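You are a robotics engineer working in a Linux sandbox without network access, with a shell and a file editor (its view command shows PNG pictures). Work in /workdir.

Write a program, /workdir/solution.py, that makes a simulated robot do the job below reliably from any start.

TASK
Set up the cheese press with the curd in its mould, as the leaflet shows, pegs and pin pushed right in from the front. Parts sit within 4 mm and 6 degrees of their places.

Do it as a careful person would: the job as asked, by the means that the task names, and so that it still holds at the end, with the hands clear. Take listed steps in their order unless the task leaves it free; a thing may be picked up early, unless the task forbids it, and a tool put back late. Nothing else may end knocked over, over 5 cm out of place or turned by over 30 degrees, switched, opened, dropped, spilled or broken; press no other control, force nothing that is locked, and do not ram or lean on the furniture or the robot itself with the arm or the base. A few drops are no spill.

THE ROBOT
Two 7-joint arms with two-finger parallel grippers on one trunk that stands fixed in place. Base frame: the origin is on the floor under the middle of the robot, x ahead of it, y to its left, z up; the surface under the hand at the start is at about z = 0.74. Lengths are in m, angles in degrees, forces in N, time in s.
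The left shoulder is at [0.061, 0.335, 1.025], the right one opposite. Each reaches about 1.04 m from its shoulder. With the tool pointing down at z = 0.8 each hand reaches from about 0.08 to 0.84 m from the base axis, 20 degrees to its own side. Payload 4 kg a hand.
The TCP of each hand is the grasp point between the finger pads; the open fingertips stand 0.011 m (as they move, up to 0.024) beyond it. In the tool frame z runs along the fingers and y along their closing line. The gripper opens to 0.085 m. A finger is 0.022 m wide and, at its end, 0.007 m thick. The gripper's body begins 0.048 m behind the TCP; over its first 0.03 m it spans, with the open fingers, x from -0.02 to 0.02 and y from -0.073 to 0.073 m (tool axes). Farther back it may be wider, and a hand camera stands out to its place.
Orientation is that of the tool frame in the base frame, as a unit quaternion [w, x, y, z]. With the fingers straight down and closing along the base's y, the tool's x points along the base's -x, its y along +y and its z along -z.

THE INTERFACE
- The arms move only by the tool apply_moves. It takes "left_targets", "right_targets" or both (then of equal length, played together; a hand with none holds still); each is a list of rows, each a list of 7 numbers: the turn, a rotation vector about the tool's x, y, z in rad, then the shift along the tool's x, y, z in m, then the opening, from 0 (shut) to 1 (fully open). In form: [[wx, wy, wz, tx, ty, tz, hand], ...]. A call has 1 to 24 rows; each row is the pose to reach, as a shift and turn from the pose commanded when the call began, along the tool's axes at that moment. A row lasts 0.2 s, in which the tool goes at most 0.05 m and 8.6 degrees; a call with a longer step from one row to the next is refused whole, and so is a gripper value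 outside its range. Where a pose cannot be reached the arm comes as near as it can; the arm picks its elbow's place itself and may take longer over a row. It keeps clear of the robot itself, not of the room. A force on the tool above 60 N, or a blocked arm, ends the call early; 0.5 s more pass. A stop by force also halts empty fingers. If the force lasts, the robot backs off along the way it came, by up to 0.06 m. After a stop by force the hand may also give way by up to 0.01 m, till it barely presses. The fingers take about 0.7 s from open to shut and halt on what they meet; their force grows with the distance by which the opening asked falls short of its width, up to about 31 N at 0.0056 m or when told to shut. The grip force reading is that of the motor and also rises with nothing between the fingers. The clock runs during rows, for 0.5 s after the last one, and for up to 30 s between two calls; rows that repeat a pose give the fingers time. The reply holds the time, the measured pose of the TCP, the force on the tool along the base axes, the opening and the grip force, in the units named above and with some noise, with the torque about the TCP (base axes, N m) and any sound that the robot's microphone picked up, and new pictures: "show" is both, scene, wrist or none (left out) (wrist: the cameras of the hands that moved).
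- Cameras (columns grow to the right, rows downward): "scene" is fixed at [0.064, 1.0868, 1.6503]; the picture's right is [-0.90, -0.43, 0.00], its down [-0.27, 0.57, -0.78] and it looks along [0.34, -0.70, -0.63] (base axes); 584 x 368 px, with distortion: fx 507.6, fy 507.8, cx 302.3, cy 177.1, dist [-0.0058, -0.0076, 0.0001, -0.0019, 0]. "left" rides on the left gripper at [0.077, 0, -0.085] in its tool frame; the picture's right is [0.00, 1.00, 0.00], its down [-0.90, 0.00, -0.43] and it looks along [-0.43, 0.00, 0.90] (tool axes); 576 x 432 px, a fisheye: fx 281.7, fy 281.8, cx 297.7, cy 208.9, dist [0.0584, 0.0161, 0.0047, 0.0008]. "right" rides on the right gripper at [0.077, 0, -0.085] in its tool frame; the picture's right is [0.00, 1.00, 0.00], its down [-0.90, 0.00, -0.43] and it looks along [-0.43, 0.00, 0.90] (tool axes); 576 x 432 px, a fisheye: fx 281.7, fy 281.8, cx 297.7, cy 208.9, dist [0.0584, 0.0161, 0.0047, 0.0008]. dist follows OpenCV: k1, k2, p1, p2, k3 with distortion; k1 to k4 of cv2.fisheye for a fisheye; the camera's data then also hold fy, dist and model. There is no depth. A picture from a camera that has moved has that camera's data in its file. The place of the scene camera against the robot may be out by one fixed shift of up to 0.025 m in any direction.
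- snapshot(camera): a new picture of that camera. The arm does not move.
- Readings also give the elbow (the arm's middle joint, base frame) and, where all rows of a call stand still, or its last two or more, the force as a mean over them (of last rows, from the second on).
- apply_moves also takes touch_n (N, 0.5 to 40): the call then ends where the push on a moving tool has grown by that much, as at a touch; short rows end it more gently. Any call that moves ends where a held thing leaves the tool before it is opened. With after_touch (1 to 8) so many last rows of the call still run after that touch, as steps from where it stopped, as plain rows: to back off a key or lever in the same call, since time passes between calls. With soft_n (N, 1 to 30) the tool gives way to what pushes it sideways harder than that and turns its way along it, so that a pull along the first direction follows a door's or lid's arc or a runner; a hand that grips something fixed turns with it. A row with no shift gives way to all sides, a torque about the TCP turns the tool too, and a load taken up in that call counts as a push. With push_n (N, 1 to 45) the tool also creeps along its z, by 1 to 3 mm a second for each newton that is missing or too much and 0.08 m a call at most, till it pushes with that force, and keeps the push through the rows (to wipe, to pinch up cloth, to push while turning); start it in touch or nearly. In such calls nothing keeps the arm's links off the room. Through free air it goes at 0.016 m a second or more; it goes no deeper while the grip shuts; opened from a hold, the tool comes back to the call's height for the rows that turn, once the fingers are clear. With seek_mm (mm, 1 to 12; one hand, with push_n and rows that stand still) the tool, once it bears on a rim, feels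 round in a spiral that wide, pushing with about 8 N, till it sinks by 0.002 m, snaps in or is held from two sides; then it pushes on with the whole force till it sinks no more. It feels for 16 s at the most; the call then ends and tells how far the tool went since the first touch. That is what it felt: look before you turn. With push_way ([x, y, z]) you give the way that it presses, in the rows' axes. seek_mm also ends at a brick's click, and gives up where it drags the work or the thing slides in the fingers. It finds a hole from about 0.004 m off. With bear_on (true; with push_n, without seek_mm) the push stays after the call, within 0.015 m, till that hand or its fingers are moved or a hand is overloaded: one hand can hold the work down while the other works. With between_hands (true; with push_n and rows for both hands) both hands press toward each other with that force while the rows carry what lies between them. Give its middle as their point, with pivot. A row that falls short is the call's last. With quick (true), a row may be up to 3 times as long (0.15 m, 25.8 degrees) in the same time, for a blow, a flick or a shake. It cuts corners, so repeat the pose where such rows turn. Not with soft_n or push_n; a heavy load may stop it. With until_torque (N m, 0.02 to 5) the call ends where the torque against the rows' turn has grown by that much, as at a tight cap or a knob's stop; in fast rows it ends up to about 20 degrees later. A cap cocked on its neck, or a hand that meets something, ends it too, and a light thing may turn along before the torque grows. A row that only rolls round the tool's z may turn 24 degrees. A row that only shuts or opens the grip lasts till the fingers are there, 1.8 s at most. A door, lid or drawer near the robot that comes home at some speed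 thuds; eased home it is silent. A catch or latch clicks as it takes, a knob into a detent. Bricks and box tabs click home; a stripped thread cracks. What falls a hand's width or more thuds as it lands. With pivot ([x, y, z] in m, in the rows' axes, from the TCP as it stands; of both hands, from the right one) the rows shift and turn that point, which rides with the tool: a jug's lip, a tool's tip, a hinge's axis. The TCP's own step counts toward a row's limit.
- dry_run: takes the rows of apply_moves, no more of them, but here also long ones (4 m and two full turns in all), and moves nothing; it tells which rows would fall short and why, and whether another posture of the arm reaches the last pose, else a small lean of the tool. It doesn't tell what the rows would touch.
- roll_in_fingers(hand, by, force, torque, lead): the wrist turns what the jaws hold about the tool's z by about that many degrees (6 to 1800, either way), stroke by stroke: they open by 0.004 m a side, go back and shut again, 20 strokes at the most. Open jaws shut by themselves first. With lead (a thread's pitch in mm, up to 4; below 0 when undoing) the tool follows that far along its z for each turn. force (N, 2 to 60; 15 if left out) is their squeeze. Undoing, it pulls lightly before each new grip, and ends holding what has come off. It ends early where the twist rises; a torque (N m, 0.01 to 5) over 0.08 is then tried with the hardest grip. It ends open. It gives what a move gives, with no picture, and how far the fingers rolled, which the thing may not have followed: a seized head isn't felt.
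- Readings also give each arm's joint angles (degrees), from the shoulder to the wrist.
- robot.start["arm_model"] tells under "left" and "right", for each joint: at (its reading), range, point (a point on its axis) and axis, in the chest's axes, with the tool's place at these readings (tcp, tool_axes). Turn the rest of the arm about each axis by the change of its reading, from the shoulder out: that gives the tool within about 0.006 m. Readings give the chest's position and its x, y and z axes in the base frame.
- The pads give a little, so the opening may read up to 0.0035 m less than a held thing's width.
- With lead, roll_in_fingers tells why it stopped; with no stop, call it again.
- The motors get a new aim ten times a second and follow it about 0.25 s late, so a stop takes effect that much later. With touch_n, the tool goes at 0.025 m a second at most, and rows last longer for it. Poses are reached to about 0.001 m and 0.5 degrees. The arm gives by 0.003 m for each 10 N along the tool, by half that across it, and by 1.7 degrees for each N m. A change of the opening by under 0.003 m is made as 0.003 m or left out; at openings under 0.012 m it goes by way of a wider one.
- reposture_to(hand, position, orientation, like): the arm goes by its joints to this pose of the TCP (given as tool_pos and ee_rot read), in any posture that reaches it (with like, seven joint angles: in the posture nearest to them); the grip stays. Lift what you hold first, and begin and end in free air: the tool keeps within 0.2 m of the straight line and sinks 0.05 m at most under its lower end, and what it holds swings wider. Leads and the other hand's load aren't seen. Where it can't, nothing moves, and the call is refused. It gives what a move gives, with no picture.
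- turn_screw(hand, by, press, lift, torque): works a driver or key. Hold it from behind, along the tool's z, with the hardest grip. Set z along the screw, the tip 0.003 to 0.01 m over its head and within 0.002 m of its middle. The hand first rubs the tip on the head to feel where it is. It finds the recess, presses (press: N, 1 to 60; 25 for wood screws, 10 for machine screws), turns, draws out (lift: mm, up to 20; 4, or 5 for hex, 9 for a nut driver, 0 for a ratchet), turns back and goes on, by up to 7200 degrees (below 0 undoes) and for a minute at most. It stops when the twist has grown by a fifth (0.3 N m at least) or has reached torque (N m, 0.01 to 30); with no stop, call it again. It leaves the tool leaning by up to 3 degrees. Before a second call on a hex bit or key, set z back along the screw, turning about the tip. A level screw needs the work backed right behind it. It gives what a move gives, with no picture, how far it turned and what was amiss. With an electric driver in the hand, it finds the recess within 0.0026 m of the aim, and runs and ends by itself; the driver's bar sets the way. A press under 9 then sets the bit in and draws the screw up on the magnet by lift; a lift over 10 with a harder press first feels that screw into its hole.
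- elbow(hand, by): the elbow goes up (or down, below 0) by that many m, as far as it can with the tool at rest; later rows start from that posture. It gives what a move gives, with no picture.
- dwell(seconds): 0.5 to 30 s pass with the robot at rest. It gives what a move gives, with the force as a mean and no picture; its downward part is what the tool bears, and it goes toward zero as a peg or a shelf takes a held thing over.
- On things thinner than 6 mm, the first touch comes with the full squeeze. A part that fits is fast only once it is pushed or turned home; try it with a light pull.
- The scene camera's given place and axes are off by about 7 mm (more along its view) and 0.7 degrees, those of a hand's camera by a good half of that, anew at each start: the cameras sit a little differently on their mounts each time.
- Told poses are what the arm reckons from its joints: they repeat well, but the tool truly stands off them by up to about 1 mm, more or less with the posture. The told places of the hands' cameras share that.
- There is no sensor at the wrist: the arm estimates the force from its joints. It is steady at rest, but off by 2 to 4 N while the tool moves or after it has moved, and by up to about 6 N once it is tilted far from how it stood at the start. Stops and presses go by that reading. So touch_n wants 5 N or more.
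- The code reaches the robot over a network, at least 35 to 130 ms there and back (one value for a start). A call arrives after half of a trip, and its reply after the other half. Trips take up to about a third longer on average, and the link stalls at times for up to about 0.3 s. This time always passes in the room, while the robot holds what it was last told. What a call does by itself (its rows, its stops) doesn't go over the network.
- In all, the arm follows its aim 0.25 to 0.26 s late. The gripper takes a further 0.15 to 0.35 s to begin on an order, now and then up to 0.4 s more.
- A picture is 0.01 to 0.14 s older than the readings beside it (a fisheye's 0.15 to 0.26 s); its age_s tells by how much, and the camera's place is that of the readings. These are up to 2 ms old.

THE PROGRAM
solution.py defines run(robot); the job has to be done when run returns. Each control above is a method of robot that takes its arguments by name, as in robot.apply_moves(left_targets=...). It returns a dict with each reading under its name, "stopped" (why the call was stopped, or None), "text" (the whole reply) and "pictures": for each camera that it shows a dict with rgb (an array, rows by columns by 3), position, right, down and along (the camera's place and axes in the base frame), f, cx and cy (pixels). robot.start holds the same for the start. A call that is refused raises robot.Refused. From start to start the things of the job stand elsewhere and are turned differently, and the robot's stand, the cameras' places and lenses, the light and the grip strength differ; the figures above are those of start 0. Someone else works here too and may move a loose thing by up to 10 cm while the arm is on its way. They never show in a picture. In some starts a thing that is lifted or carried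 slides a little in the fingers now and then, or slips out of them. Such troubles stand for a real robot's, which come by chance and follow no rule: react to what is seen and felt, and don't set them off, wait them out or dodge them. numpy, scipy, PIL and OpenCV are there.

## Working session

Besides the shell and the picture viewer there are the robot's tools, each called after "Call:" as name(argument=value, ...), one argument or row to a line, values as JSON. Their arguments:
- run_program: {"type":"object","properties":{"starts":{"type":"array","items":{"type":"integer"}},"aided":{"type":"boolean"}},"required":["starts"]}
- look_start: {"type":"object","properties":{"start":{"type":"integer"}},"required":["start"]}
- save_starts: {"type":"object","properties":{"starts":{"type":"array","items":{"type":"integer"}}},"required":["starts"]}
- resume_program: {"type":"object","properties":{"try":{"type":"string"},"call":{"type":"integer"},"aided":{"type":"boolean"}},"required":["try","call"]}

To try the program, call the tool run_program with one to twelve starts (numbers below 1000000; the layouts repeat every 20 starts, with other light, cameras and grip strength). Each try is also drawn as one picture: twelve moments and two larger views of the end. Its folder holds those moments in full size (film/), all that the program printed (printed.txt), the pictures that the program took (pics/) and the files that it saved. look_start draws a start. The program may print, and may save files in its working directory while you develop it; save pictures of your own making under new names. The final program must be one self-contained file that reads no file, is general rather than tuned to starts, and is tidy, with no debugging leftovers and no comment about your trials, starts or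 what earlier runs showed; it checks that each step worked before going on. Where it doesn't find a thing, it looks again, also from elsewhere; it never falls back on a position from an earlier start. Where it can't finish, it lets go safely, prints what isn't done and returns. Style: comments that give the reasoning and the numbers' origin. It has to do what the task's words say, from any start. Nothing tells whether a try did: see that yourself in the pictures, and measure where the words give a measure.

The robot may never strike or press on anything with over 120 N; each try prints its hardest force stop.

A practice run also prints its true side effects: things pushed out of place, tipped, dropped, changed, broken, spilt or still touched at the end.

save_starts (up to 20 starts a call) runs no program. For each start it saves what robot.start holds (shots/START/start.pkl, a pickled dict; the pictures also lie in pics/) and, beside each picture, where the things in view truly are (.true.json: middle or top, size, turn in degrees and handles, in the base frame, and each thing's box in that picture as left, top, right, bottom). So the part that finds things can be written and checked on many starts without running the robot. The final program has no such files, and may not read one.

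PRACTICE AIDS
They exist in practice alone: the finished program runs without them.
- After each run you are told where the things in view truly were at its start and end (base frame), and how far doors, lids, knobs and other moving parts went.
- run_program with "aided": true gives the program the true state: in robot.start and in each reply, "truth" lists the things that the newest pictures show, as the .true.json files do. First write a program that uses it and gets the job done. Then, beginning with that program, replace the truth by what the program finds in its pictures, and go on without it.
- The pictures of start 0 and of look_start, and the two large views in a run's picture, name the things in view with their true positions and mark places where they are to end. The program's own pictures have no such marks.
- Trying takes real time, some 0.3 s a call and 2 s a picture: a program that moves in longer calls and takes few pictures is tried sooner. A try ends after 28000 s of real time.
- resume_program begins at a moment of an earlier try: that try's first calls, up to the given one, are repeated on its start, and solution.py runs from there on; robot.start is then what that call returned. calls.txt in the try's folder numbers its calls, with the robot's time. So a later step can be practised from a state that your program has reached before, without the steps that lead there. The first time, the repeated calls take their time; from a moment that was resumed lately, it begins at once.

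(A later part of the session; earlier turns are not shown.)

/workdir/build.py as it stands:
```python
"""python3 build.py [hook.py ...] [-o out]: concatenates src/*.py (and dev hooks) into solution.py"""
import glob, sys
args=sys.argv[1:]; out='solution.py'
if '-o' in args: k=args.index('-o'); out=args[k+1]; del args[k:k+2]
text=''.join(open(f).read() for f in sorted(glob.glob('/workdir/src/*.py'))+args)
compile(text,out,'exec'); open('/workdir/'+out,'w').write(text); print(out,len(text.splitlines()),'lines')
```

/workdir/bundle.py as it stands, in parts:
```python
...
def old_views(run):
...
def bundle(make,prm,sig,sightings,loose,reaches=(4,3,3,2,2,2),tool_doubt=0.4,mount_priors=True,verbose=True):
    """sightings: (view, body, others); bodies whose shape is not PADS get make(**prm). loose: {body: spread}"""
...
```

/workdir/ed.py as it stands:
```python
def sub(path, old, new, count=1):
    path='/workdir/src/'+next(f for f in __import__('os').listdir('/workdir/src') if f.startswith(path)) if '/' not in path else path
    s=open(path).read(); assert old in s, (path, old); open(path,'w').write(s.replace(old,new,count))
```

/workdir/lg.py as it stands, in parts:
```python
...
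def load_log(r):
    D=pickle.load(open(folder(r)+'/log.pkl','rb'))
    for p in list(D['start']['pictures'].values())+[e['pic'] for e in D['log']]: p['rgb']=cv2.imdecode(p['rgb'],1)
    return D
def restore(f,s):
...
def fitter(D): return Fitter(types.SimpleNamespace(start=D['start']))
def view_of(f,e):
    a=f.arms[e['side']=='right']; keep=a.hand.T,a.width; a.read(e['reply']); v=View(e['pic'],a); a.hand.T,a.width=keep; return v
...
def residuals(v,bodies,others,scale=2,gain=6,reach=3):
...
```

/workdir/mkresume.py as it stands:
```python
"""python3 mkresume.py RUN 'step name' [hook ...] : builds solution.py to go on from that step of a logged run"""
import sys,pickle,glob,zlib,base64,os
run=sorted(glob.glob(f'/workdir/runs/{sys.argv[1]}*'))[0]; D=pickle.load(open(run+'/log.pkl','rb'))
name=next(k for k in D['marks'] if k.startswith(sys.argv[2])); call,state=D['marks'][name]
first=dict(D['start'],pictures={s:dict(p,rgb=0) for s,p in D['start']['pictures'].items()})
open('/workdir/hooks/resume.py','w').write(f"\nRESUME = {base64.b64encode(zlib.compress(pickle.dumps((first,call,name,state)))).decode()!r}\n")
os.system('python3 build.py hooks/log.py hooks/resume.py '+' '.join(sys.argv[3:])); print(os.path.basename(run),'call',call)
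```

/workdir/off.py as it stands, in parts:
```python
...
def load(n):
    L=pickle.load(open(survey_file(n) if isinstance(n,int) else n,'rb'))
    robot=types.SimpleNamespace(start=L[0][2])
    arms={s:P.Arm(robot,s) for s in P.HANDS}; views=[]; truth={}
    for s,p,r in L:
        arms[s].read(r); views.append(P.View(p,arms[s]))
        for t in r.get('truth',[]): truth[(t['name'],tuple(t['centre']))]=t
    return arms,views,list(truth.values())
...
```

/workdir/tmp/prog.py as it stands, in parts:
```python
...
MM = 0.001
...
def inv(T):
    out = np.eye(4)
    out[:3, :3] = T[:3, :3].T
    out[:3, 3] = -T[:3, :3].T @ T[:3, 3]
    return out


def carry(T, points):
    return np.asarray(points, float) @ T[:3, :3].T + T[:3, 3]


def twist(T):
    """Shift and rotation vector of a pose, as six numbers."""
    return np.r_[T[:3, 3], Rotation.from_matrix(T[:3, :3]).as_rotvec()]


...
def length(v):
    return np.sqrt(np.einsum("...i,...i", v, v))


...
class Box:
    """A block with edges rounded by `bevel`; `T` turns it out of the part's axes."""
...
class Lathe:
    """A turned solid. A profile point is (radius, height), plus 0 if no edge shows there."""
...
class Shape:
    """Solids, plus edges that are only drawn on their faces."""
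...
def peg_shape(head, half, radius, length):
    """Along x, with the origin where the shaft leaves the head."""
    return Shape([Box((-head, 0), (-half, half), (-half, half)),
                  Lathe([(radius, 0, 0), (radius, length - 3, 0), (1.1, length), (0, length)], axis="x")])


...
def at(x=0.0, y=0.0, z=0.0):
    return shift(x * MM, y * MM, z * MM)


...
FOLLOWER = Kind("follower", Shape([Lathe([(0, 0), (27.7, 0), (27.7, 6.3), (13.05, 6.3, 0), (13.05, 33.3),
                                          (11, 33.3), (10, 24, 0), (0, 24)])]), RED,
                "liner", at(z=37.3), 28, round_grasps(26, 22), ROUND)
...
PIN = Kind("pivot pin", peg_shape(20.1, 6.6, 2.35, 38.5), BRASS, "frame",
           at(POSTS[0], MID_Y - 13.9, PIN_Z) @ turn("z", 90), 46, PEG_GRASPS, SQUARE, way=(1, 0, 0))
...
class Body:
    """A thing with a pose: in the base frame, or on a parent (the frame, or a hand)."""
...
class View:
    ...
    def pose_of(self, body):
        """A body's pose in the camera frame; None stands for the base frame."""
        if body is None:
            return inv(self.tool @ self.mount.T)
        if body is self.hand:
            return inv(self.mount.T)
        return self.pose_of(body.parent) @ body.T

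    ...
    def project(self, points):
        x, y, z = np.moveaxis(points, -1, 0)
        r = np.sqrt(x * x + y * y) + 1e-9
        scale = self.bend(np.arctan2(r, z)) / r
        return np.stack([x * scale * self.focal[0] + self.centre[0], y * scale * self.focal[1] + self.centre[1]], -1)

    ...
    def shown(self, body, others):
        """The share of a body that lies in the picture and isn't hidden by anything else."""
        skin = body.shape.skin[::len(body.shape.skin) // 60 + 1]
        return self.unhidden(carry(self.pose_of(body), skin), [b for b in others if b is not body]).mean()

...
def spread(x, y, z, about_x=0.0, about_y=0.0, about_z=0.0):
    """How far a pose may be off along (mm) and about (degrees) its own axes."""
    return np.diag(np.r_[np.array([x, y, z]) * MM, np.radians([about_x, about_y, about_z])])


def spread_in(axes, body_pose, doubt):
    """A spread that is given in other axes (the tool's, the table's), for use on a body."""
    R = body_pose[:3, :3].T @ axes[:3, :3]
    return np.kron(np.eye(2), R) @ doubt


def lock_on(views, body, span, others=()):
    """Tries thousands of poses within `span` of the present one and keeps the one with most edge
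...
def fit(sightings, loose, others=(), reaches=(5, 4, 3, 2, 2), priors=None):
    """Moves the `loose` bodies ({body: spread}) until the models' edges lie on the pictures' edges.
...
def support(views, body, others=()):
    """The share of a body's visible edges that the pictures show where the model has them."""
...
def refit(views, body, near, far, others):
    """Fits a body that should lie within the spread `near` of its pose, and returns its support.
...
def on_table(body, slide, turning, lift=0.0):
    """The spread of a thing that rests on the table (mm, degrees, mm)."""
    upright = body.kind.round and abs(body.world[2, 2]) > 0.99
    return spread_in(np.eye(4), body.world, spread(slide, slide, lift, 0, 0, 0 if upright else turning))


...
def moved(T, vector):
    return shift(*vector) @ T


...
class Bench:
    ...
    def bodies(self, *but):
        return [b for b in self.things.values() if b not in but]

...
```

```bash
cd /workdir; python3 - <<'EOF'
import json,glob
for t in json.load(open(sorted(glob.glob('/workdir/shots/0/**/*scene*.true.json',recursive=True))[0]))['things']: print({k:v for k,v in t.items() if k not in('box',)})
EOF
export OMP_NUM_THREADS=1 OPENBLAS_NUM_THREADS=1; cat >> tmp/b2.py <<'EOF'
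b=f.things[PIN]; ims=[]
for v,bb,o in sorted(S,key=lambda s:length(s[0].pose_of(s[1])[:3,3]))[:4]:
    im=np.pad(residuals(v,[bb],[],5,3),((300,300),(300,300),(0,0))); c=v.project(carry(v.pose_of(bb),bb.shape.middle))*5+300
    ims.append(im[int(c[1])-225:int(c[1])+225,int(c[0])-225:int(c[0])+225])
cv2.imwrite('tmp/a.png',np.hstack(ims))
EOF
PYTHONPATH=$PYTHONPATH:/workdir python3 tmp/b2.py >/dev/null
```

```text
{'name': 'cheese press frame', 'centre': [0.475, 0.019, 0.858], 'size': [0.33, 0.195, 0.236], 'yaw': -89.0, 'tilt': 0, 'foot_top_z': [0.74, 0.976]}
{'name': 'whey cup', 'centre': [0.323, 0.235, 0.755], 'size': [0.052, 0.052, 0.031], 'yaw': 8.0, 'tilt': 0, 'foot_top_z': [0.74, 0.771]}
{'name': 'drip pan', 'centre': [0.35, 0.38, 0.748], 'size': [0.098, 0.127, 0.016], 'yaw': -86.0, 'tilt': 0, 'foot_top_z': [0.74, 0.756]}
{'name': 'cheese mould', 'centre': [0.621, 0.49, 0.765], 'size': [0.076, 0.076, 0.05], 'yaw': -99.0, 'tilt': 0, 'foot_top_z': [0.74, 0.79]}
{'name': 'mould liner', 'centre': [0.58, 0.265, 0.769], 'size': [0.068, 0.068, 0.058], 'yaw': 130.0, 'tilt': 0, 'foot_top_z': [0.74, 0.798]}
{'name': 'curd round', 'centre': [0.461, 0.533, 0.757], 'size': [0.054, 0.054, 0.034], 'yaw': -132.0, 'tilt': 0, 'foot_top_z': [0.74, 0.774]}
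{'name': 'mould follower', 'centre': [0.557, -0.198, 0.757], 'size': [0.056, 0.056, 0.034], 'yaw': -173.0, 'tilt': 0, 'foot_top_z': [0.74, 0.774]}
{'name': 'guide bar', 'centre': [0.361, -0.341, 0.748], 'size': [0.194, 0.034, 0.016], 'yaw': 98.0, 'tilt': 0, 'foot_top_z': [0.74, 0.756]}
{'name': 'locking peg', 'centre': [0.424, -0.178, 0.747], 'size': [0.014, 0.014, 0.056], 'yaw': -97.0, 'tilt': 90, 'foot_top_z': [0.74, 0.754]}
{'name': 'locking peg', 'centre': [0.456, -0.222, 0.747], 'size': [0.014, 0.014, 0.056], 'yaw': -68.0, 'tilt': 90, 'foot_top_z': [0.74, 0.754]}
{'name': 'plunger', 'centre': [0.577, -0.267, 0.781], 'size': [0.03, 0.03, 0.082], 'yaw': -113.0, 'tilt': 180, 'foot_top_z': [0.74, 0.822]}
{'name': 'press lever', 'centre': [0.32, -0.039, 0.772], 'size': [0.305, 0.03, 0.064], 'yaw': -96.0, 'tilt': 0, 'foot_top_z': [0.74, 0.804]}
{'name': 'pivot pin', 'centre': [0.51, -0.332, 0.747], 'size': [0.014, 0.014, 0.059], 'yaw': -120.0, 'tilt': 90, 'foot_top_z': [0.74, 0.754]}
{'name': 'large press weight', 'centre': [0.595, -0.353, 0.748], 'size': [0.048, 0.048, 0.016], 'yaw': 118.0, 'tilt': 0, 'foot_top_z': [0.74, 0.756]}
{'name': 'small press weight', 'centre': [0.658, -0.125, 0.747], 'size': [0.034, 0.034, 0.014], 'yaw': -50.0, 'tilt': 0, 'foot_top_z': [0.74, 0.754]}
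{'name': 'curd saucer', 'centre': [0.47, 0.305, 0.744], 'size': [0.086, 0.086, 0.009], 'yaw': -90.0, 'tilt': 0, 'foot_top_z': [0.74, 0.749]}
```

View /workdir/tmp/a.png

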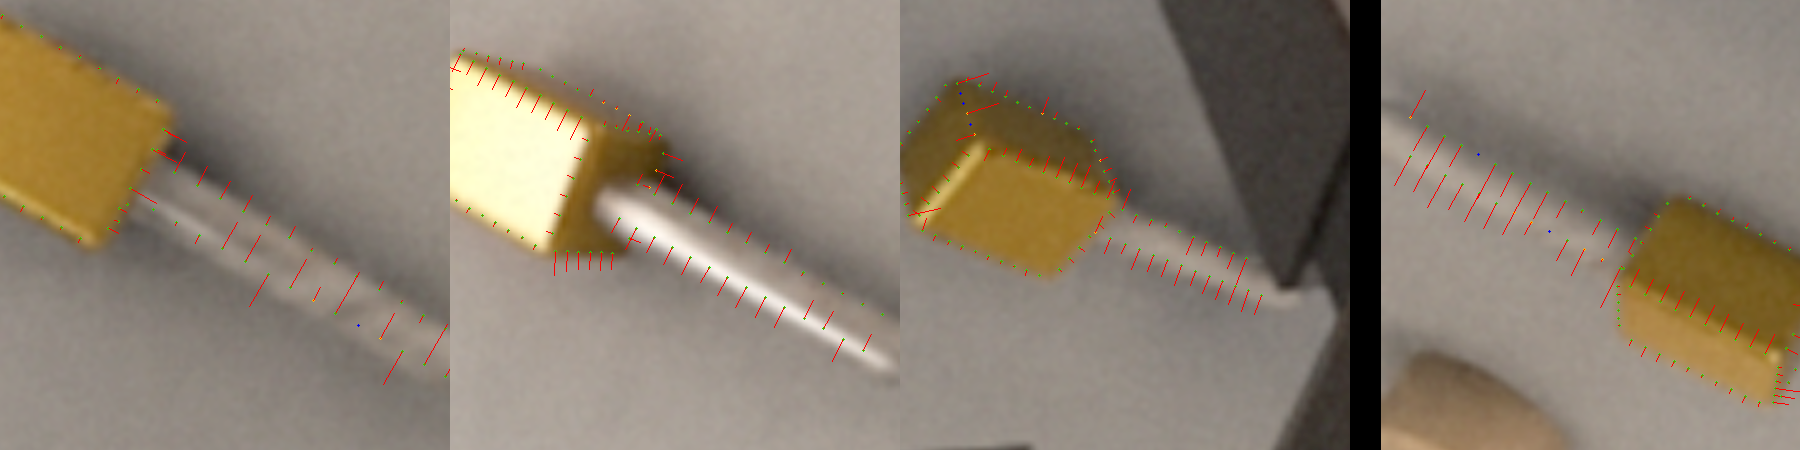

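```bash
cd /workdir; export OMP_NUM_THREADS=1 OPENBLAS_NUM_THREADS=1; python3 - <<'EOF'
from ed import sub
sub('b','''def peg_shape(head, half, radius, length):''','''def peg_shape(head, half, bevel, radius, length):''')
sub('b','''Box((-head, 0), (-half, half), (-half, half)),''','''Box((-head, 0), (-half, half), (-half, half), True, bevel),''')
sub('b','''(1.1, length), (0, length)], axis="x")''','''(1.3, length), (0, length)], axis="x")''')
sub('b','peg_shape(19.4, 6.8, 2.85, 36.4)','peg_shape(19.7, 6.92, 1.4, 2.93, 35.8)')
sub('b','peg_shape(20.1, 6.6, 2.35, 38.5)','peg_shape(20.1, 6.8, 1.0, 2.35, 38.5)')
sub('b','"liner", at(z=37.3)','"liner", at(z=38.2)')
EOF
python3 build.py hooks/log.py; awk '$1>=155 && $1<=169' runs/029_start0/trace.txt | cut -c1-200; python3 lg.py 029 8 9 10 -s 2.4 -c 175,110,425,350 -b
```

```text
solution.py 1527 lines
155 t=285 r _afollow<look<_look<look 3 [0. 0. 0.] {'show': 'wrist'} pos [ 556.6 -198.5  786.5] F [1.3, 1.6, -3.5] w 41.5 g 0.1  
156 t=286 r _afollow<move<take<fit_part 1 [-0.  -0.5  0.2]  pos [ 556.9 -197.1  786.3] F [0.9, 1.3, -2.7] w 41.5 g 0.1  
157 t=288 r _afollow<set_fingers<grip<take 2 [0. 0. 0.]  pos [ 556.3 -197.5  786.7] F [1.7, 1.8, -0.6] w 26.9 g 30.6  
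158 t=290 r _afollow<move<take<fit_part 6 [  0.   0. -45.]  pos [ 556.4 -198.2  831.2] F [-0.2, 0.7, -3.1] w 26.9 g 30.4  
159 t=291 r _afollow<look<_look<look 3 [0. 0. 0.] {'show': 'wrist'} pos [ 556.3 -198.1  830.8] F [-0.1, 0.7, -3.0] w 26.9 g 30.8  
161 t=296 r _afollow<travel<bring<fit_part 22 [-180.4 -211.7 -111. ]  pos [505.3  75.4 943.3] F [1.4, 1.4, -1.1] w 26.4 g 30.6  
162 t=297 r _afollow<travel<bring<fit_part 1 [ 0.2 -0.1 30. ]  pos [505.2  75.4 912.9] F [-1.0, 0.6, -3.0] w 26.4 g 30.8  
163 t=299 r _afollow<look<_look<look 3 [0. 0. 0.] {'show': 'wrist'} pos [505.2  75.3 912.8] F [-0.9, 0.6, -2.8] w 26.4 g 30.9  
164 t=300 r _afollow<move<line_up<bring 1 [ 0.4 -0.1 -0.6]  pos [505.9  74.9 912.9] F [-1.3, 0.8, -3.2] w 26.4 g 30.6  
165 t=303 r _afollow<move<insert<fit_part 15 [-0.   0.  29.5] {'touch_n': 7.0} pos [506.2  75.7 886.1] F [-1.3, 1.0, 1.4] w 26.4 g 30.8  
166 t=304 r _afollow<look<_look<look 3 [0. 0. 0.] {'show': 'wrist'} pos [506.1  75.7 885.7] F [-1.2, 0.7, 1.3] w 26.4 g 29.8  
167 t=306 r _afollow<set_fingers<let_go<fit_part 2 [0. 0. 0.]  pos [505.3  75.  883.8] F [-1.0, 1.2, -0.9] w 35.5 g 0.0  
168 t=308 r _afollow<move<let_go<fit_part 4 [  0.1   0.  -28. ]  pos [506.3  75.6 912.4] F [0.0, 0.2, -3.6] w 35.5 g 0.1  
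169 t=309 r _afollow<look<_look<look 3 [0. 0. 0.] {'show': 'wrist'} pos [506.1  75.4 911.7] F [0.0, 0.1, -3.6] w 35.5 g 0.0  
```

View /workdir/tmp/a.png

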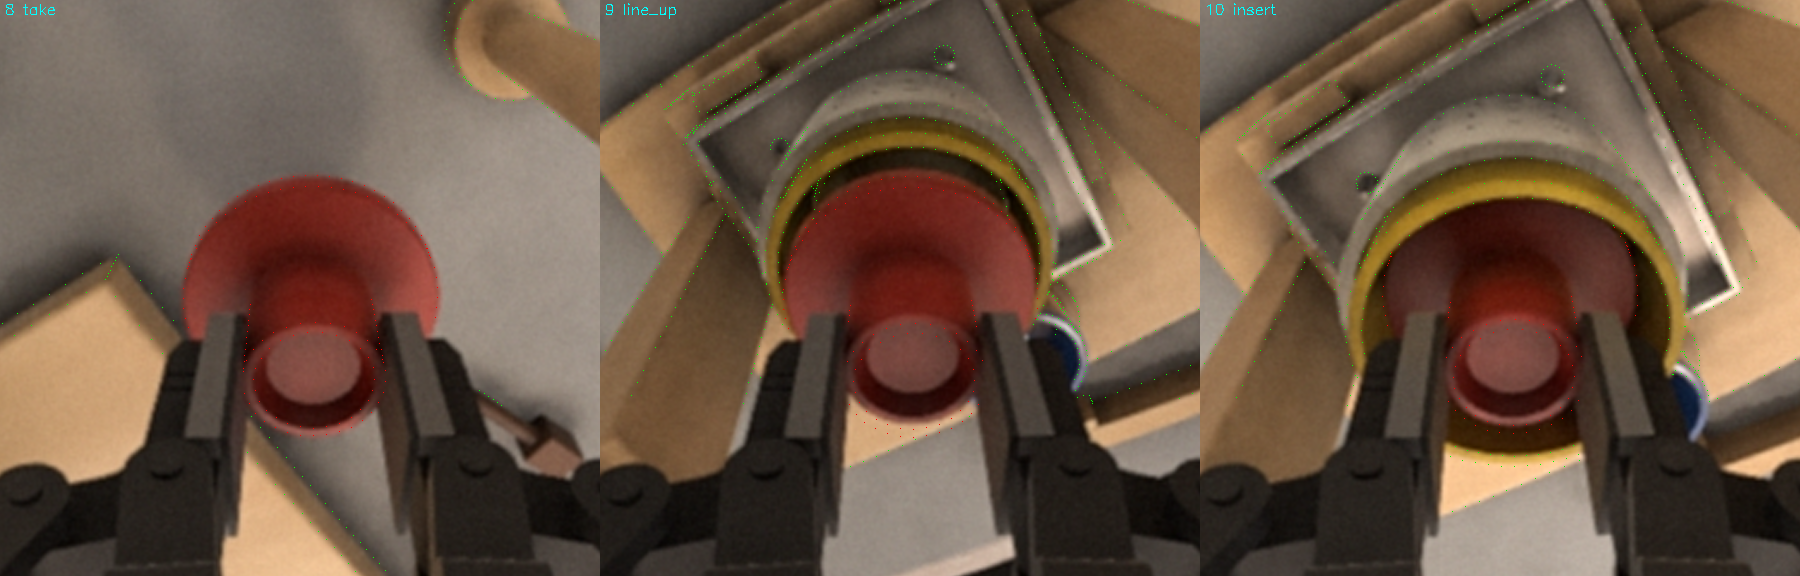

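```bash
cd /workdir; export OMP_NUM_THREADS=1 OPENBLAS_NUM_THREADS=1
python3 - <<'EOF'
from ed import sub
sub('h','''        near, far = [spread_in(np.eye(4), body.T, s) for s in (spread(0.6, 0.2, 0.4, 0.3, 0.7, 0.3),
                                                                 spread(8, 0, 8, 0, 12, 0))]
        score = refit([view], body, near, far, self.bodies(body))
''','''        others, down = self.bodies(body), -arm.hand.T[2, :3] * (1, 0, 1)
        rated = []
        for slide in (0, 2, 4, 6, 9, 12):
            body.T = moved(before, down * slide * MM)
            doubt = spread(0.5, 0.2, 0.5, 0.3, 0.7, 0.3) if not slide else spread(0.7, 0.2, 1, 0.3, 2, 0.3)
            fit([(view, body)], {body: spread_in(np.eye(4), body.T, doubt)}, others, (4, 3, 2, 2))
            rated.append((support([view], body, others) - 0.08 * (slide > 0), body.T))
        score, body.T = max(rated, key=lambda r: r[0])
        print("  ", np.round([r[0] * 100 for r in rated]), end="")
''')
EOF
python3 mkresume.py 029 'left peg'
```

```text
solution.py 1535 lines
029_start0 call 193
```

Call:
resume_program(
  try="029_start0",
  call=193,
)

```text
start 0: the program ran to its end; ended at 353 s after 2 calls; force stops 0; side effects: none; picture: runs/030_start0/film.png
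truly, at the start (base frame, m): cheese press frame middle [0.475, 0.019, 0.858], turned -89.0 degrees; whey cup middle [0.323, 0.235, 0.755], turned 8.0 degrees; drip pan middle [0.35, 0.38, 0.748], turned -86.0 degrees; cheese mould middle [0.621, 0.49, 0.765], turned -99.0 degrees; mould liner middle [0.58, 0.265, 0.769], turned 130.0 degrees; curd round middle [0.461, 0.533, 0.757], turned -132.0 degrees; mould follower middle [0.557, -0.198, 0.757], turned -173.0 degrees; guide bar middle [0.361, -0.341, 0.748], turned 98.0 degrees; locking peg middle [0.424, -0.178, 0.747], turned -97.0 degrees; locking peg middle [0.456, -0.222, 0.747], turned -68.0 degrees; plunger middle [0.577, -0.267, 0.781], turned -113.0 degrees; press lever middle [0.32, -0.039, 0.772], turned -96.0 degrees; pivot pin middle [0.51, -0.332, 0.747], turned -120.0 degrees; large press weight middle [0.595, -0.353, 0.748], turned 118.0 degrees; small press weight middle [0.658, -0.125, 0.747], turned -50.0 degrees; curd saucer middle [0.47, 0.305, 0.744], turned -90.0 degrees
truly, at the end (base frame, m): cheese press frame middle [0.475, 0.019, 0.858], turned -89.0 degrees; whey cup middle [0.414, 0.073, 0.775], turned 10.0 degrees; drip pan middle [0.491, 0.074, 0.802], turned -89.0 degrees; cheese mould middle [0.507, 0.075, 0.823], turned -143.0 degrees; mould liner middle [0.507, 0.075, 0.831], turned 130.0 degrees; curd round middle [0.445, 0.452, 0.757], turned -133.0 degrees; mould follower middle [0.507, 0.075, 0.824], turned -176.0 degrees; guide bar middle [0.503, 0.074, 0.966], turned 90.0 degrees; locking peg middle [0.424, -0.178, 0.747], turned -97.0 degrees; locking peg middle [0.456, -0.222, 0.747], turned -68.0 degrees; plunger middle [0.577, -0.267, 0.781], turned -113.0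 degrees; press lever middle [0.32, -0.039, 0.772], turned -96.0 degrees; pivot pin middle [0.51, -0.332, 0.747], turned -120.0 degrees; large press weight middle [0.595, -0.353, 0.748], turned 118.0 degrees; small press weight middle [0.658, -0.125, 0.747], turned -50.0 degrees
[left peg call 193 138s]
left peg: left 2 2.6
travel:1064 < park:1072 < take:1225 < fit_part:1403 < _fit:1506 < run:1413 < run:1522
<run_path>.Trouble: the right arm was stopped on its way: the arm fell short
[end call 195 142s]
```

```bash
cd /workdir; export OMP_NUM_THREADS=1 OPENBLAS_NUM_THREADS=1
cat > tmp/b3.py <<'EOF'
from bundle import *
def fol(R,h,r,H,ri,rf,zf):
    return Shape([Lathe([(0,0),(R,0),(R,h),(r,h,0),(r,H),(ri,H),(rf,zf),(0,zf)])])
D=load_log('029'); f=fitter(D); restore(f,D['log'][7]['after'])
V=[view_of(f,D['log'][i]) for i in (6,7)]; b=f.things[FOLLOWER]; loose={b:on_table(b,2,3,0.3)}
S=[(v,b,[]) for v in V]
b7=Body(b.shape,b.T.copy(),None,b.kind); vs=[v for v in old_views('007_start0') if v.shown(b7,[])>0.8 and length(v.pose_of(b7)[:3,3])<0.33]
lock_on(vs[:6],b7,on_table(b7,3,3)); loose[b7]=on_table(b7,2,3,0.3); S+=[(v,b7,[]) for v in vs]; print(len(S))
p=bundle(fol,dict(R=27.7,h=6.3,r=13.05,H=33.3,ri=11.5,rf=9,zf=29.5),{'*':0.7},S,loose,(5,4,3,3,2,2))
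ims=[]
for v,bb,o in sorted(S,key=lambda s:length(s[0].pose_of(s[1])[:3,3]))[:4]:
    im=np.pad(residuals(v,[bb],[],4,3),((300,300),(300,300),(0,0))); c=v.project(carry(v.pose_of(bb),bb.shape.middle))*4+300
    ims.append(im[int(c[1])-225:int(c[1])+225,int(c[0])-225:int(c[0])+225])
cv2.imwrite('tmp/a.png',np.hstack(ims))
EOF
PYTHONPATH=$PYTHONPATH:/workdir python3 tmp/b3.py
```

```text
6
R=27.84(0.06) h=6.47(0.19) r=13.21(0.05) H=32.82(0.18) ri=11.07(0.06) rf=8.65(0.08) zf=28.33(0.27) rms 0.251 tool off 0.084
```

View /workdir/tmp/a.png

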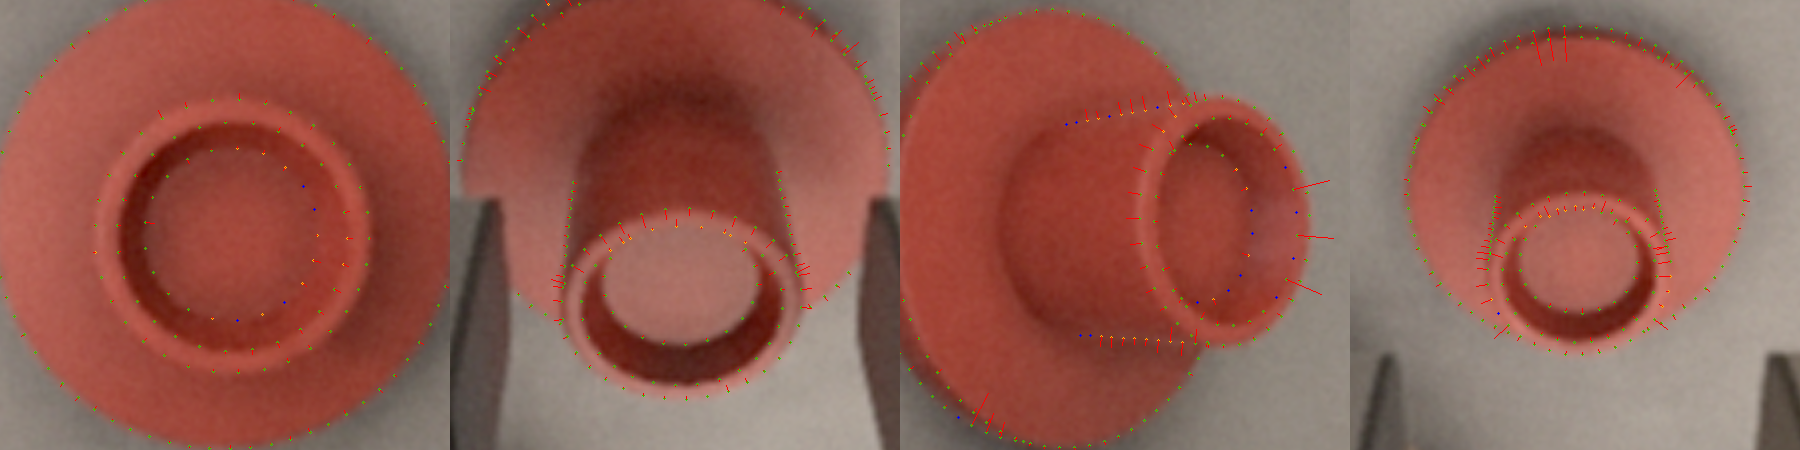

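```bash
cd /workdir; export OMP_NUM_THREADS=1 OPENBLAS_NUM_THREADS=1; python3 - <<'EOF'
from ed import sub
sub('b','''(27.7, 0), (27.7, 6.3), (13.05, 6.3, 0), (13.05, 33.3),
                                          (11, 33.3), (10, 24, 0), (0, 24)]''','''(27.85, 0), (27.85, 6.5), (13.2, 6.5, 0), (13.2, 33.1),
                                          (11.1, 33.1), (8.65, 28.7), (0, 28.7)]''')
sub('b','"guide bar", at(z=-40), 55','"guide bar", at(z=-38), 53')
sub('h','''        print("  ", np.round([r[0] * 100 for r in rated]), end="")\n''','')
sub('h','''        print("  held", np.round(twist(body.T @ inv(before)) * [1e3, 1e3, 1e3, 57.3, 57.3, 57.3], 1), round(score, 2))''',
'''        off = twist(inv(before) @ body.T) * [1e3, 1e3, 1e3, 57.3, 57.3, 57.3]
        if score < 0.5 or abs(off).max() > 0.6:
            print("  held", np.round(off, 1), round(score, 2))''')
EOF
python3 build.py hooks/log.py
```

```text
solution.py 1534 lines
```

Call:
run_program(
  starts=[1,4,5],
)

```text
start 1: the program ran to its end; ended at 143 s after 79 calls; force stops 0; side effects: kaas cup is still touched; picture: runs/031_start1/film.png
truly, at the start (base frame, m): cheese press frame middle [0.536, 0.017, 0.858], turned -89.0 degrees; whey cup middle [0.631, 0.275, 0.755], turned -14.0 degrees; drip pan middle [0.502, 0.503, 0.748], turned -127.0 degrees; cheese mould middle [0.669, 0.383, 0.765], turned -143.0 degrees; mould liner middle [0.398, 0.309, 0.769], turned -48.0 degrees; curd round middle [0.72, 0.147, 0.757], turned 126.0 degrees; mould follower middle [0.604, -0.247, 0.757], turned -95.0 degrees; guide bar middle [0.445, -0.276, 0.748], turned 92.0 degrees; locking peg middle [0.519, -0.213, 0.747], turned -103.0 degrees; locking peg middle [0.523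, -0.31, 0.747], turned -102.0 degrees; plunger middle [0.665, -0.349, 0.781], turned -56.0 degrees; press lever middle [0.335, -0.252, 0.772], turned -93.0 degrees; pivot pin middle [0.543, -0.347, 0.747], turned -89.0 degrees; large press weight middle [0.554, -0.409, 0.748], turned 25.0 degrees; small press weight middle [0.699, -0.216, 0.747], turned -124.0 degrees; curd saucer middle [0.52, 0.255, 0.744], turned -90.0 degrees
truly, at the end (base frame, m): cheese press frame middle [0.536, 0.017, 0.858], turned -89.0 degrees; whey cup middle [0.552, 0.466, 0.817], turned 129.0 degrees; drip pan middle [0.502, 0.503, 0.748], turned -127.0 degrees; cheese mould middle [0.669, 0.383, 0.765], turned -143.0 degrees; mould liner middle [0.398, 0.309, 0.769], turned -48.0 degrees; curd round middle [0.72, 0.147, 0.757], turned 126.0 degrees; mould follower middle [0.604, -0.247, 0.757], turned -95.0 degrees; guide bar middle [0.445, -0.276, 0.748], turned 92.0 degrees; locking peg middle [0.519, -0.213, 0.747], turned -103.0 degrees; locking peg middle [0.523, -0.31, 0.747], turned -102.0 degrees; plunger middle [0.665, -0.349, 0.781], turned -56.0 degrees; press lever middle [0.335, -0.252, 0.772], turned -93.0 degrees; pivot pin middle [0.543, -0.347, 0.747], turned -89.0 degrees; large press weight middle [0.554, -0.409, 0.748], turned 25.0 degrees; small press weight middle [0.699, -0.216, 0.747], turned -124.0 degrees; curd saucer middle [0.52, 0.255, 0.744], turned -90.0 degrees
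[whey cup call 29 74s]
whey cup: left 0 0.3
  whey cup: short -0.4 None [0.2 0.7 3. ]
  off its seat by [ 0.  -0.3 -0.2  0.1  0.3  0. ] 0.7
[drip pan call 52 128s]
drip pan: left 1 2.4
take:1247 < fit_part:1404 < _fit:1507 < run:1414 < run:1523
<run_path>.Trouble: the fingers didn't get round the drip pan
[end call 79 187s]

start 4: the program ran to its end; ended at 272 s after 149 calls; force stops 0; side effects: none; picture: runs/031_start4/film.png
truly, at the start (base frame, m): cheese press frame middle [0.492, -0.09, 0.858], turned -87.0 degrees; whey cup middle [0.358, 0.21, 0.755], turned -12.0 degrees; drip pan middle [0.414, 0.392, 0.748], turned -150.0 degrees; cheese mould middle [0.565, 0.337, 0.765], turned -62.0 degrees; mould liner middle [0.629, 0.213, 0.769], turned 78.0 degrees; curd round middle [0.723, 0.047, 0.757], turned -17.0 degrees; mould follower middle [0.652, -0.108, 0.757], turned 75.0 degrees; guide bar middle [0.382, -0.437, 0.748], turned 91.0 degrees; locking peg middle [0.335, -0.242, 0.747], turned -102.0 degrees; locking peg middle [0.499, -0.32, 0.747], turned -115.0 degrees; plunger middle [0.562, -0.317, 0.781], turned -77.0 degrees; press lever middle [0.315, -0.051, 0.772], turned 104.0 degrees; pivot pin middle [0.487, -0.435, 0.747], turned -114.0 degrees; large press weight middle [0.659, -0.43, 0.748], turned -135.0 degrees; small press weight middle [0.59, -0.574, 0.747], turned 35.0 degrees; leaflet middle [0.819, -0.383, 0.873], turned -87.0 degrees
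truly, at the end (base frame, m): cheese press frame middle [0.492, -0.09, 0.858], turned -87.0 degrees; whey cup middle [0.43, -0.038, 0.775], turned -10.0 degrees; drip pan middle [0.506, -0.034, 0.802], turned -87.0 degrees; cheese mould middle [0.521, -0.033, 0.823], turned -14.0 degrees; mould liner middle [0.522, -0.032, 0.831], turned 81.0 degrees; curd round middle [0.524, -0.031, 0.823], turned 90.0 degrees; mould follower middle [0.652, -0.108, 0.757], turned 75.0 degrees; guide bar middle [0.382, -0.437, 0.748], turned 91.0 degrees; locking peg middle [0.335, -0.242, 0.747], turned -102.0 degrees; locking peg middle [0.499, -0.32, 0.747], turned -115.0 degrees; plunger middle [0.562, -0.317, 0.781], turned -77.0 degrees; press lever middle [0.315, -0.051, 0.772], turned 104.0 degrees; pivot pin middle [0.487, -0.435, 0.747], turned -114.0 degrees; large press weight middle [0.659, -0.43, 0.748], turned -135.0 degrees; small press weight middle [0.59, -0.574, 0.747], turned 35.0 degrees; curd saucer middle [0.47, 0.205, 0.744], turned -90.0 degrees
[whey cup call 30 72s]
whey cup: right 0 0.1
  whey cup: short 0.3 None [ 0.4 -2.7  4. ]
  off its seat by [-0.4 -0.2  0.4 -0.   0.1  0. ] 0.74
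[drip pan call 53 128s]
drip pan: left 1 2.8
  held [ 0.2  0.  -0.3  0.  -0.2 -0.1] 0.45
  drip pan: short 0.0 None [-1.3 -1.4  0.4]
  off its seat by [ 0.3 -0.3  0.3 -0.2 -0.3 -0.2] 0.6
[mould call 80 180s]
mould: left 0 0.9
  mould: short 0.0 None [ 1.2 -1.7  2.1]
  off its seat by [ 0.1 -0.  -0.3 -0.2  0.1 -0. ] 0.67
[liner call 103 221s]
liner: left 0 1.2
  liner: short -0.2 None [-0.2 -0.4  3.4]
  off its seat by [-0.1  0.3 -0.2  0.   0.2  0. ] 0.66
[curd call 125 267s]
curd: left 2 2.3
  held [ 0.2 -0.  -1.7  0.   0.2 -0. ] 0.4
  held [ 0.  -0.   0.1 -0.   0.  -0. ] 0.49
  curd: short -0.1 None [-0.3 -0.4 -0.3]
  held [ 0.  -0.   0.1 -0.   0.  -0. ] 0.48
  off its seat by [ 0.1  0.3  0.1  0.1 -0.1  0. ] 0.21
[follower call 149 310s]
follower: right 0 1.4
travel:1066 < park:1072 < take:1225 < fit_part:1404 < _fit:1507 < run:1414 < run:1523
<run_path>.NoWay: the left arm has no clear way
[end call 149 311s]

start 5: the program ran to its end; ended at 187 s after 98 calls; force stops 0; side effects: kaas mould is still touched; picture: runs/031_start5/film.png
truly, at the start (base frame, m): cheese press frame middle [0.497, 0.056, 0.858], turned -90.0 degrees; whey cup middle [0.31, 0.264, 0.755], turned 59.0 degrees; drip pan middle [0.394, 0.449, 0.748], turned -118.0 degrees; cheese mould middle [0.618, 0.533, 0.765], turned 11.0 degrees; mould liner middle [0.681, 0.158, 0.769], turned -56.0 degrees; curd round middle [0.61, 0.296, 0.757], turned 74.0 degrees; mould follower middle [0.591, -0.196, 0.757], turned 55.0 degrees; guide bar middle [0.403, -0.429, 0.748], turned -174.0 degrees; locking peg middle [0.494, -0.149, 0.747], turned -97.0 degrees; locking peg middle [0.458, -0.261, 0.747], turned -63.0 degrees; plunger middle [0.506, -0.315, 0.781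], turned -96.0 degrees; press lever middle [0.329, 0.026, 0.772], turned -90.0 degrees; pivot pin middle [0.579, -0.319, 0.747], turned -76.0 degrees; large press weight middle [0.66, -0.055, 0.748], turned 55.0 degrees; small press weight middle [0.363, -0.198, 0.747], turned -75.0 degrees; curd saucer middle [0.47, 0.305, 0.744], turned -90.0 degrees
truly, at the end (base frame, m): cheese press frame middle [0.497, 0.056, 0.858], turned -90.0 degrees; whey cup middle [0.439, 0.111, 0.775], turned 59.0 degrees; drip pan middle [0.516, 0.11, 0.804], turned -90.0 degrees; cheese mould middle [0.529, 0.111, 0.848], turned -34.0 degrees; mould liner middle [0.681, 0.158, 0.769], turned -56.0 degrees; curd round middle [0.61, 0.296, 0.757], turned 74.0 degrees; mould follower middle [0.591, -0.196, 0.757], turned 55.0 degrees; guide bar middle [0.403, -0.429, 0.748], turned -174.0 degrees; locking peg middle [0.494, -0.149, 0.747], turned -97.0 degrees; locking peg middle [0.458, -0.261, 0.747], turned -63.0 degrees; plunger middle [0.506, -0.315, 0.781], turned -96.0 degrees; press lever middle [0.329, 0.026, 0.772], turned -90.0 degrees; pivot pin middle [0.579, -0.319, 0.747], turned -76.0 degrees; large press weight middle [0.66, -0.055, 0.748], turned 55.0 degrees; small press weight middle [0.363, -0.198, 0.747], turned -75.0 degrees; curd saucer middle [0.47, 0.305, 0.744], turned -90.0 degrees
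[whey cup call 29 75s]
whey cup: right 0 0.3
  whey cup: short 0.1 None [-0.3  0.1  5.1]
  off its seat by [-0.7 -0.3  0.2 -0.   0.   0. ] 0.73
[drip pan call 54 132s]
drip pan: left 1 2.4
  held [-0.1  0.1 -8.4 -0.1  0.3  0.1] 0.49
  held [-0.1 -0.  -1.8  0.1 -0.2  0.2] 0.49
  drip pan: short -0.0 None [1.2 0.3 1.1]
  off its seat by [ 0.5  1.   1.1  0.6 -0.6  0. ] 0.69
[mould call 82 189s]
mould: left 0 0.9
  held [0.1 0.  0.1 0.  0.1 0. ] 0.26
check_hold:1286 < line_up:1309 < bring:1304 < fit_part:1405 < _fit:1507 < run:1414 < run:1523
<run_path>.Trouble: the mould isn't in the hand
[end call 98 219s]
```

```bash
cd /workdir; export OMP_NUM_THREADS=1 OPENBLAS_NUM_THREADS=1; python3 lg.py 031_start1; awk '$1>=46' runs/031_start1/trace.txt | cut -c1-190 | sed 's/_afollow<//' | head -24; python3 lg.py 031_start1 12 13 14 -s 1
```

```text
survey: 0r@6:look_round 1r@9:look_round 2r@12:look_round 3r@15:look_round 4l@20:look_round 5l@23:look_round 6l@26:look_round 7l@29:look_round 
whey cup: 8l@33:take 9l@36:take 10l@40:take 11l@44:line_up 12l@46:line_up 13l@49:insert 14l@52:let_go 
drip pan: 15l@57:take 16l@60:take 17l@63:take 18l@66:take 19l@69:take 20l@72:take 21l@75:take 22l@78:take 
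46 t=98 l look<_look<look 3 [0. 0. 0.] {'show': 'wrist'} pos [475.8  70.  809.9] F [0.3, -0.1, -0.2] w 49.9 g 19.0  
47 t=99 l move<line_up<bring 1 [-0.6 -0.1 -0.3]  pos [474.6  70.2 810.3] F [0.0, -0.1, -0.3] w 49.9 g 18.8  
48 t=101 l move<insert<fit_part 8 [-0.1 -0.  15.5] {'touch_n': 7.0} pos [474.8  70.5 795.8] F [0.2, 0.7, 3.0] w 49.9 g 19.1  
49 t=102 l look<_look<look 3 [0. 0. 0.] {'show': 'wrist'} pos [474.8  70.5 795.8] F [0.6, 0.7, 3.0] w 49.9 g 19.6  
50 t=104 l set_fingers<let_go<fit_part 2 [0. 0. 0.]  pos [474.7  70.2 794.8] F [0.7, 0.4, 0.1] w 61.2 g 0.1  
51 t=104 l move<let_go<fit_part 2 [  0.1   0.  -14. ]  pos [474.4  70.3 808.7] F [0.2, 0.1, -0.6] w 61.2 g 0.0  
52 t=106 l look<_look<look 3 [0. 0. 0.] {'show': 'wrist'} pos [474.7  70.1 808.6] F [0.4, -0.3, -0.7] w 61.2 g 0.2  
53 t=108 l set_fingers<take<fit_part 2 [0. 0. 0.]  pos [474.7  70.1 808.8] F [0.6, -0.4, -0.6] w 50.4 g 24.9  
55 t=113 l travel<take<fit_part 22 [ 155.6 -304.8 -124.6]  pos [540.3 404.8 935.2] F [0.4, 0.0, -1.9] w 50.4 g 24.7  
56 t=115 l travel<take<fit_part 8 [-60.1   5.1 120. ]  pos [552.  465.  815.2] F [-0.2, 0.5, -0.6] w 50.4 g 24.4  
57 t=116 l look<_look<look 3 [0. 0. 0.] {'show': 'wrist'} pos [551.7 465.2 815.6] F [-0.3, 0.6, -0.7] w 50.4 g 24.8  
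58 t=117 l move<take<fit_part 1 [0.3 0.5 2. ]  pos [550.6 465.2 813.4] F [-0.1, 0.1, -1.2] w 50.4 g 24.4  
59 t=118 l move<take<fit_part 12 [ 0.  0. 45.] {'touch_n': 7.0} pos [550.6 465.  804.9] F [0.2, 0.7, 0.7] w 50.4 g 25.0 stopped in row 5 (left hand): the force on the tool changed b
60 t=120 l look<_look<look 3 [0. 0. 0.] {'show': 'wrist'} pos [550.7 465.  804.9] F [0.5, 0.8, -0.1] w 50.4 g 24.6  
61 t=121 l move<take<fit_part 3 [ -0.   -0.2 -45. ]  pos [551.  465.6 849.9] F [-0.1, 0.3, -1.9] w 50.4 g 24.4  
62 t=122 l travel<take<fit_part 5 [-0.5 -0.  36.3]  pos [551.2 465.6 813.7] F [0.4, 0.1, -1.6] w 50.4 g 24.2  
63 t=124 l look<_look<look 3 [0. 0. 0.] {'show': 'wrist'} pos [551.2 465.6 813.8] F [0.4, 0.1, -1.6] w 50.4 g 24.3  
64 t=124 l move<take<fit_part 1 [ 0.6 -0.1  0. ]  pos [551.3 464.4 813.5] F [0.8, 0.1, -1.7] w 50.4 g 24.9  
65 t=126 l move<take<fit_part 12 [ 0.  0. 45.] {'touch_n': 7.0} pos [551.1 464.8 804.8] F [0.4, 0.2, -0.3] w 50.4 g 24.5 stopped in row 5 (left hand): the force on the tool changed 
66 t=127 l look<_look<look 3 [0. 0. 0.] {'show': 'wrist'} pos [551.2 464.8 804.8] F [0.5, 0.3, -0.3] w 50.4 g 24.3  
67 t=128 l move<take<fit_part 3 [ -0.3   0.1 -45. ]  pos [551.7 464.7 849.7] F [-0.1, 1.6, -1.5] w 50.4 g 24.0  
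68 t=130 l travel<take<fit_part 5 [ 0.2  0.3 36. ]  pos [550.6 465.3 814. ] F [0.4, 1.3, -2.4] w 50.4 g 25.2  
69 t=131 l look<_look<look 3 [0. 0. 0.] {'show': 'wrist'} pos [550.8 465.3 814.1] F [0.5, 1.3, -2.4] w 50.4 g 25.1  
70 t=132 l move<take<fit_part 1 [-0.3 -0.3  0.3]  pos [551.7 465.3 813.6] F [0.2, 1.3, -2.1] w 50.4 g 25.0  
```

View /workdir/tmp/a.png

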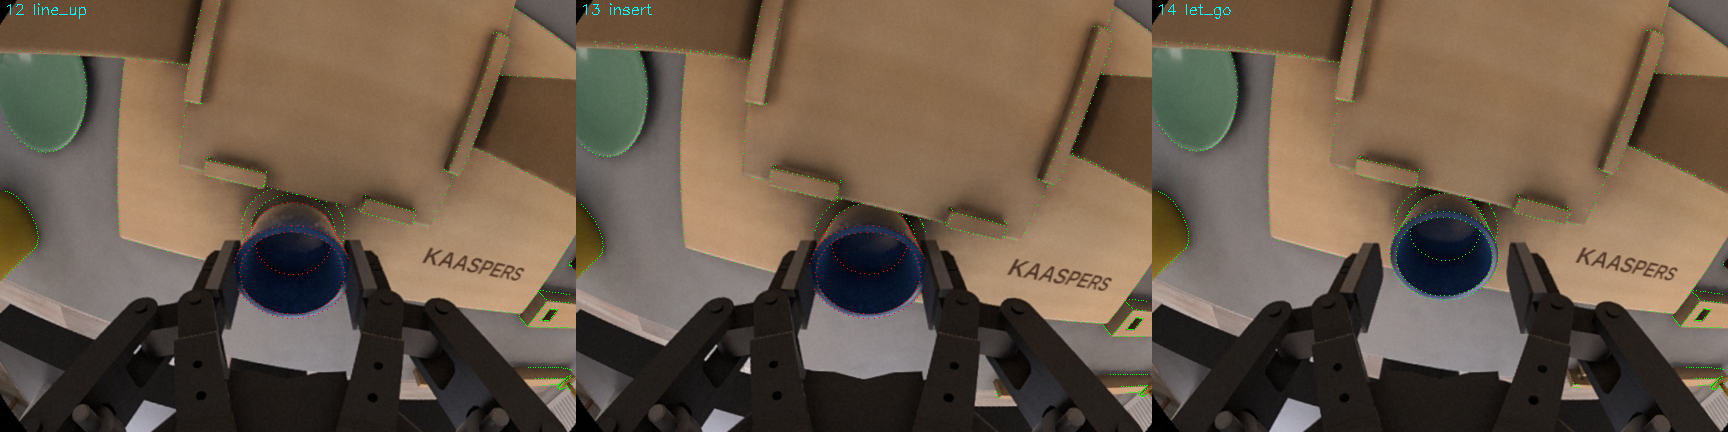

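```bash
cd /workdir; export OMP_NUM_THREADS=1 OPENBLAS_NUM_THREADS=1; tail -4 runs/031_start4/trace.txt | cut -c1-250 | sed 's/_afollow<//'; python3 lg.py 031_start5 | tail -2;  awk '$1>=62 && $1<=82' runs/031_start5/trace.txt | cut -c1-190 | sed 's/_afollow<//'; python3 lg.py 031_start5 16 17 18 20 21 25 -s 1.4 -c 90,40,510,380
```

```text
146 t=268 l look<_look<look 3 [0. 0. 0.] {'show': 'wrist'} pos [520.1 -34.6 887.5] F [-1.4, 0.0, -0.2] w 49.2 g 0.6  
147 t=270 l set_fingers<let_go<fit_part 2 [0. 0. 0.]  pos [520.1 -34.7 887.6] F [-1.4, 0.0, 0.7] w 61.9 g 0.0  
148 t=271 l move<let_go<fit_part 2 [  5.   -0.  -15.2]  pos [520.1 -34.2 903.8] F [-0.4, 0.4, -2.6] w 61.9 g 0.1  
149 t=272 l look<_look<look 3 [0. 0. 0.] {'show': 'wrist'} pos [519.9 -34.4 903.5] F [-0.5, 0.3, -2.5] w 61.9 g 0.1  
drip pan: 15l@61:take 16l@64:take 17l@68:take 18l@72:line_up 19l@74:line_up 20l@76:line_up 21l@79:insert 22l@82:let_go 
mould: 23l@87:take 24l@90:take 25l@94:take 26l@98:line_up 
62 t=128 l move<take<fit_part 1 [-1.1 -0.   0.3]  pos [449.3 420.1 814.3] F [2.0, 0.9, -0.7] w 18.4 g 0.0  
63 t=131 l move<take<fit_part 12 [ 0.  0. 45.] {'touch_n': 7.0} pos [448.9 419.9 768.6] F [2.3, 0.2, 0.4] w 18.4 g 0.0  
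64 t=132 l look<_look<look 3 [0. 0. 0.] {'show': 'wrist'} pos [449.2 419.9 769. ] F [2.4, 0.3, 0.2] w 18.4 g 0.1  
65 t=133 l move<take<fit_part 1 [-0.  -0.1 -0.1]  pos [449.3 420.1 769.1] F [1.2, -0.5, 1.4] w 18.4 g 0.1  
66 t=134 l set_fingers<grip<take 2 [0. 0. 0.]  pos [449.2 420.  769.1] F [1.4, -0.3, 1.7] w 2.7 g 24.2  
67 t=136 l move<take<fit_part 6 [  0.   0. -45.]  pos [449.1 420.1 814.8] F [2.6, -0.6, -3.3] w 2.7 g 24.3  
68 t=137 l look<_look<look 3 [0. 0. 0.] {'show': 'wrist'} pos [448.8 420.  814.3] F [2.5, -0.6, -3.4] w 2.7 g 24.1  
70 t=142 l travel<bring<fit_part 22 [ 214.2 -257.6 -230.3]  pos [ 578.   111.3 1045.1] F [0.6, 0.7, -1.7] w 3.2 g 24.6  
71 t=145 l travel<bring<fit_part 8 [  0.1  -0.6 210. ]  pos [577.5 112.5 835.3] F [1.8, 0.0, 0.1] w 3.2 g 24.3  
72 t=146 l look<_look<look 3 [0. 0. 0.] {'show': 'wrist'} pos [577.4 112.6 835.4] F [1.9, -0.5, -0.5] w 3.2 g 24.4  
73 t=147 l move<line_up<bring 1 [ 1.  -0.2 -9.3]  pos [577.7 110.7 844.4] F [1.1, 0.8, -1.9] w 3.2 g 24.6  
74 t=148 l look<_look<look 3 [0. 0. 0.] {'show': 'wrist'} pos [577.7 110.7 844.1] F [1.1, 0.0, -0.5] w 3.2 g 24.1  
75 t=149 l move<line_up<bring 1 [-0.1 -0.5 -2.5]  pos [577.3 111.  846.6] F [1.7, 0.6, -2.3] w 3.2 g 24.1  
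76 t=150 l look<_look<look 3 [0. 0. 0.] {'show': 'wrist'} pos [577.5 111.  846.9] F [1.6, 0.6, -2.4] w 3.2 g 24.6  
77 t=151 l move<line_up<bring 1 [ 0.6 -0.5  0.3]  pos [579.  111.2 846.4] F [2.3, 0.6, -1.3] w 3.2 g 24.5  
78 t=153 l move<insert<fit_part 8 [ 0.  -0.1 14.5] {'touch_n': 7.0} pos [578.6 109.9 833.6] F [1.2, 0.3, 1.1] w 3.2 g 24.6  
79 t=154 l look<_look<look 3 [0. 0. 0.] {'show': 'wrist'} pos [578.6 109.9 833.6] F [1.2, 0.1, 1.5] w 3.2 g 24.0  
80 t=156 l set_fingers<let_go<fit_part 2 [0. 0. 0.]  pos [578.5 110.2 832.1] F [2.0, -0.6, 1.0] w 11.9 g 0.1  
81 t=157 l move<let_go<fit_part 2 [ -0.    0.1 -13. ]  pos [578.7 110.1 845.3] F [-0.4, -0.2, -0.4] w 11.9 g 0.0  
82 t=158 l look<_look<look 3 [0. 0. 0.] {'show': 'wrist'} pos [578.6 110.3 844.6] F [-0.5, -0.1, -0.4] w 11.9 g 0.2  
```

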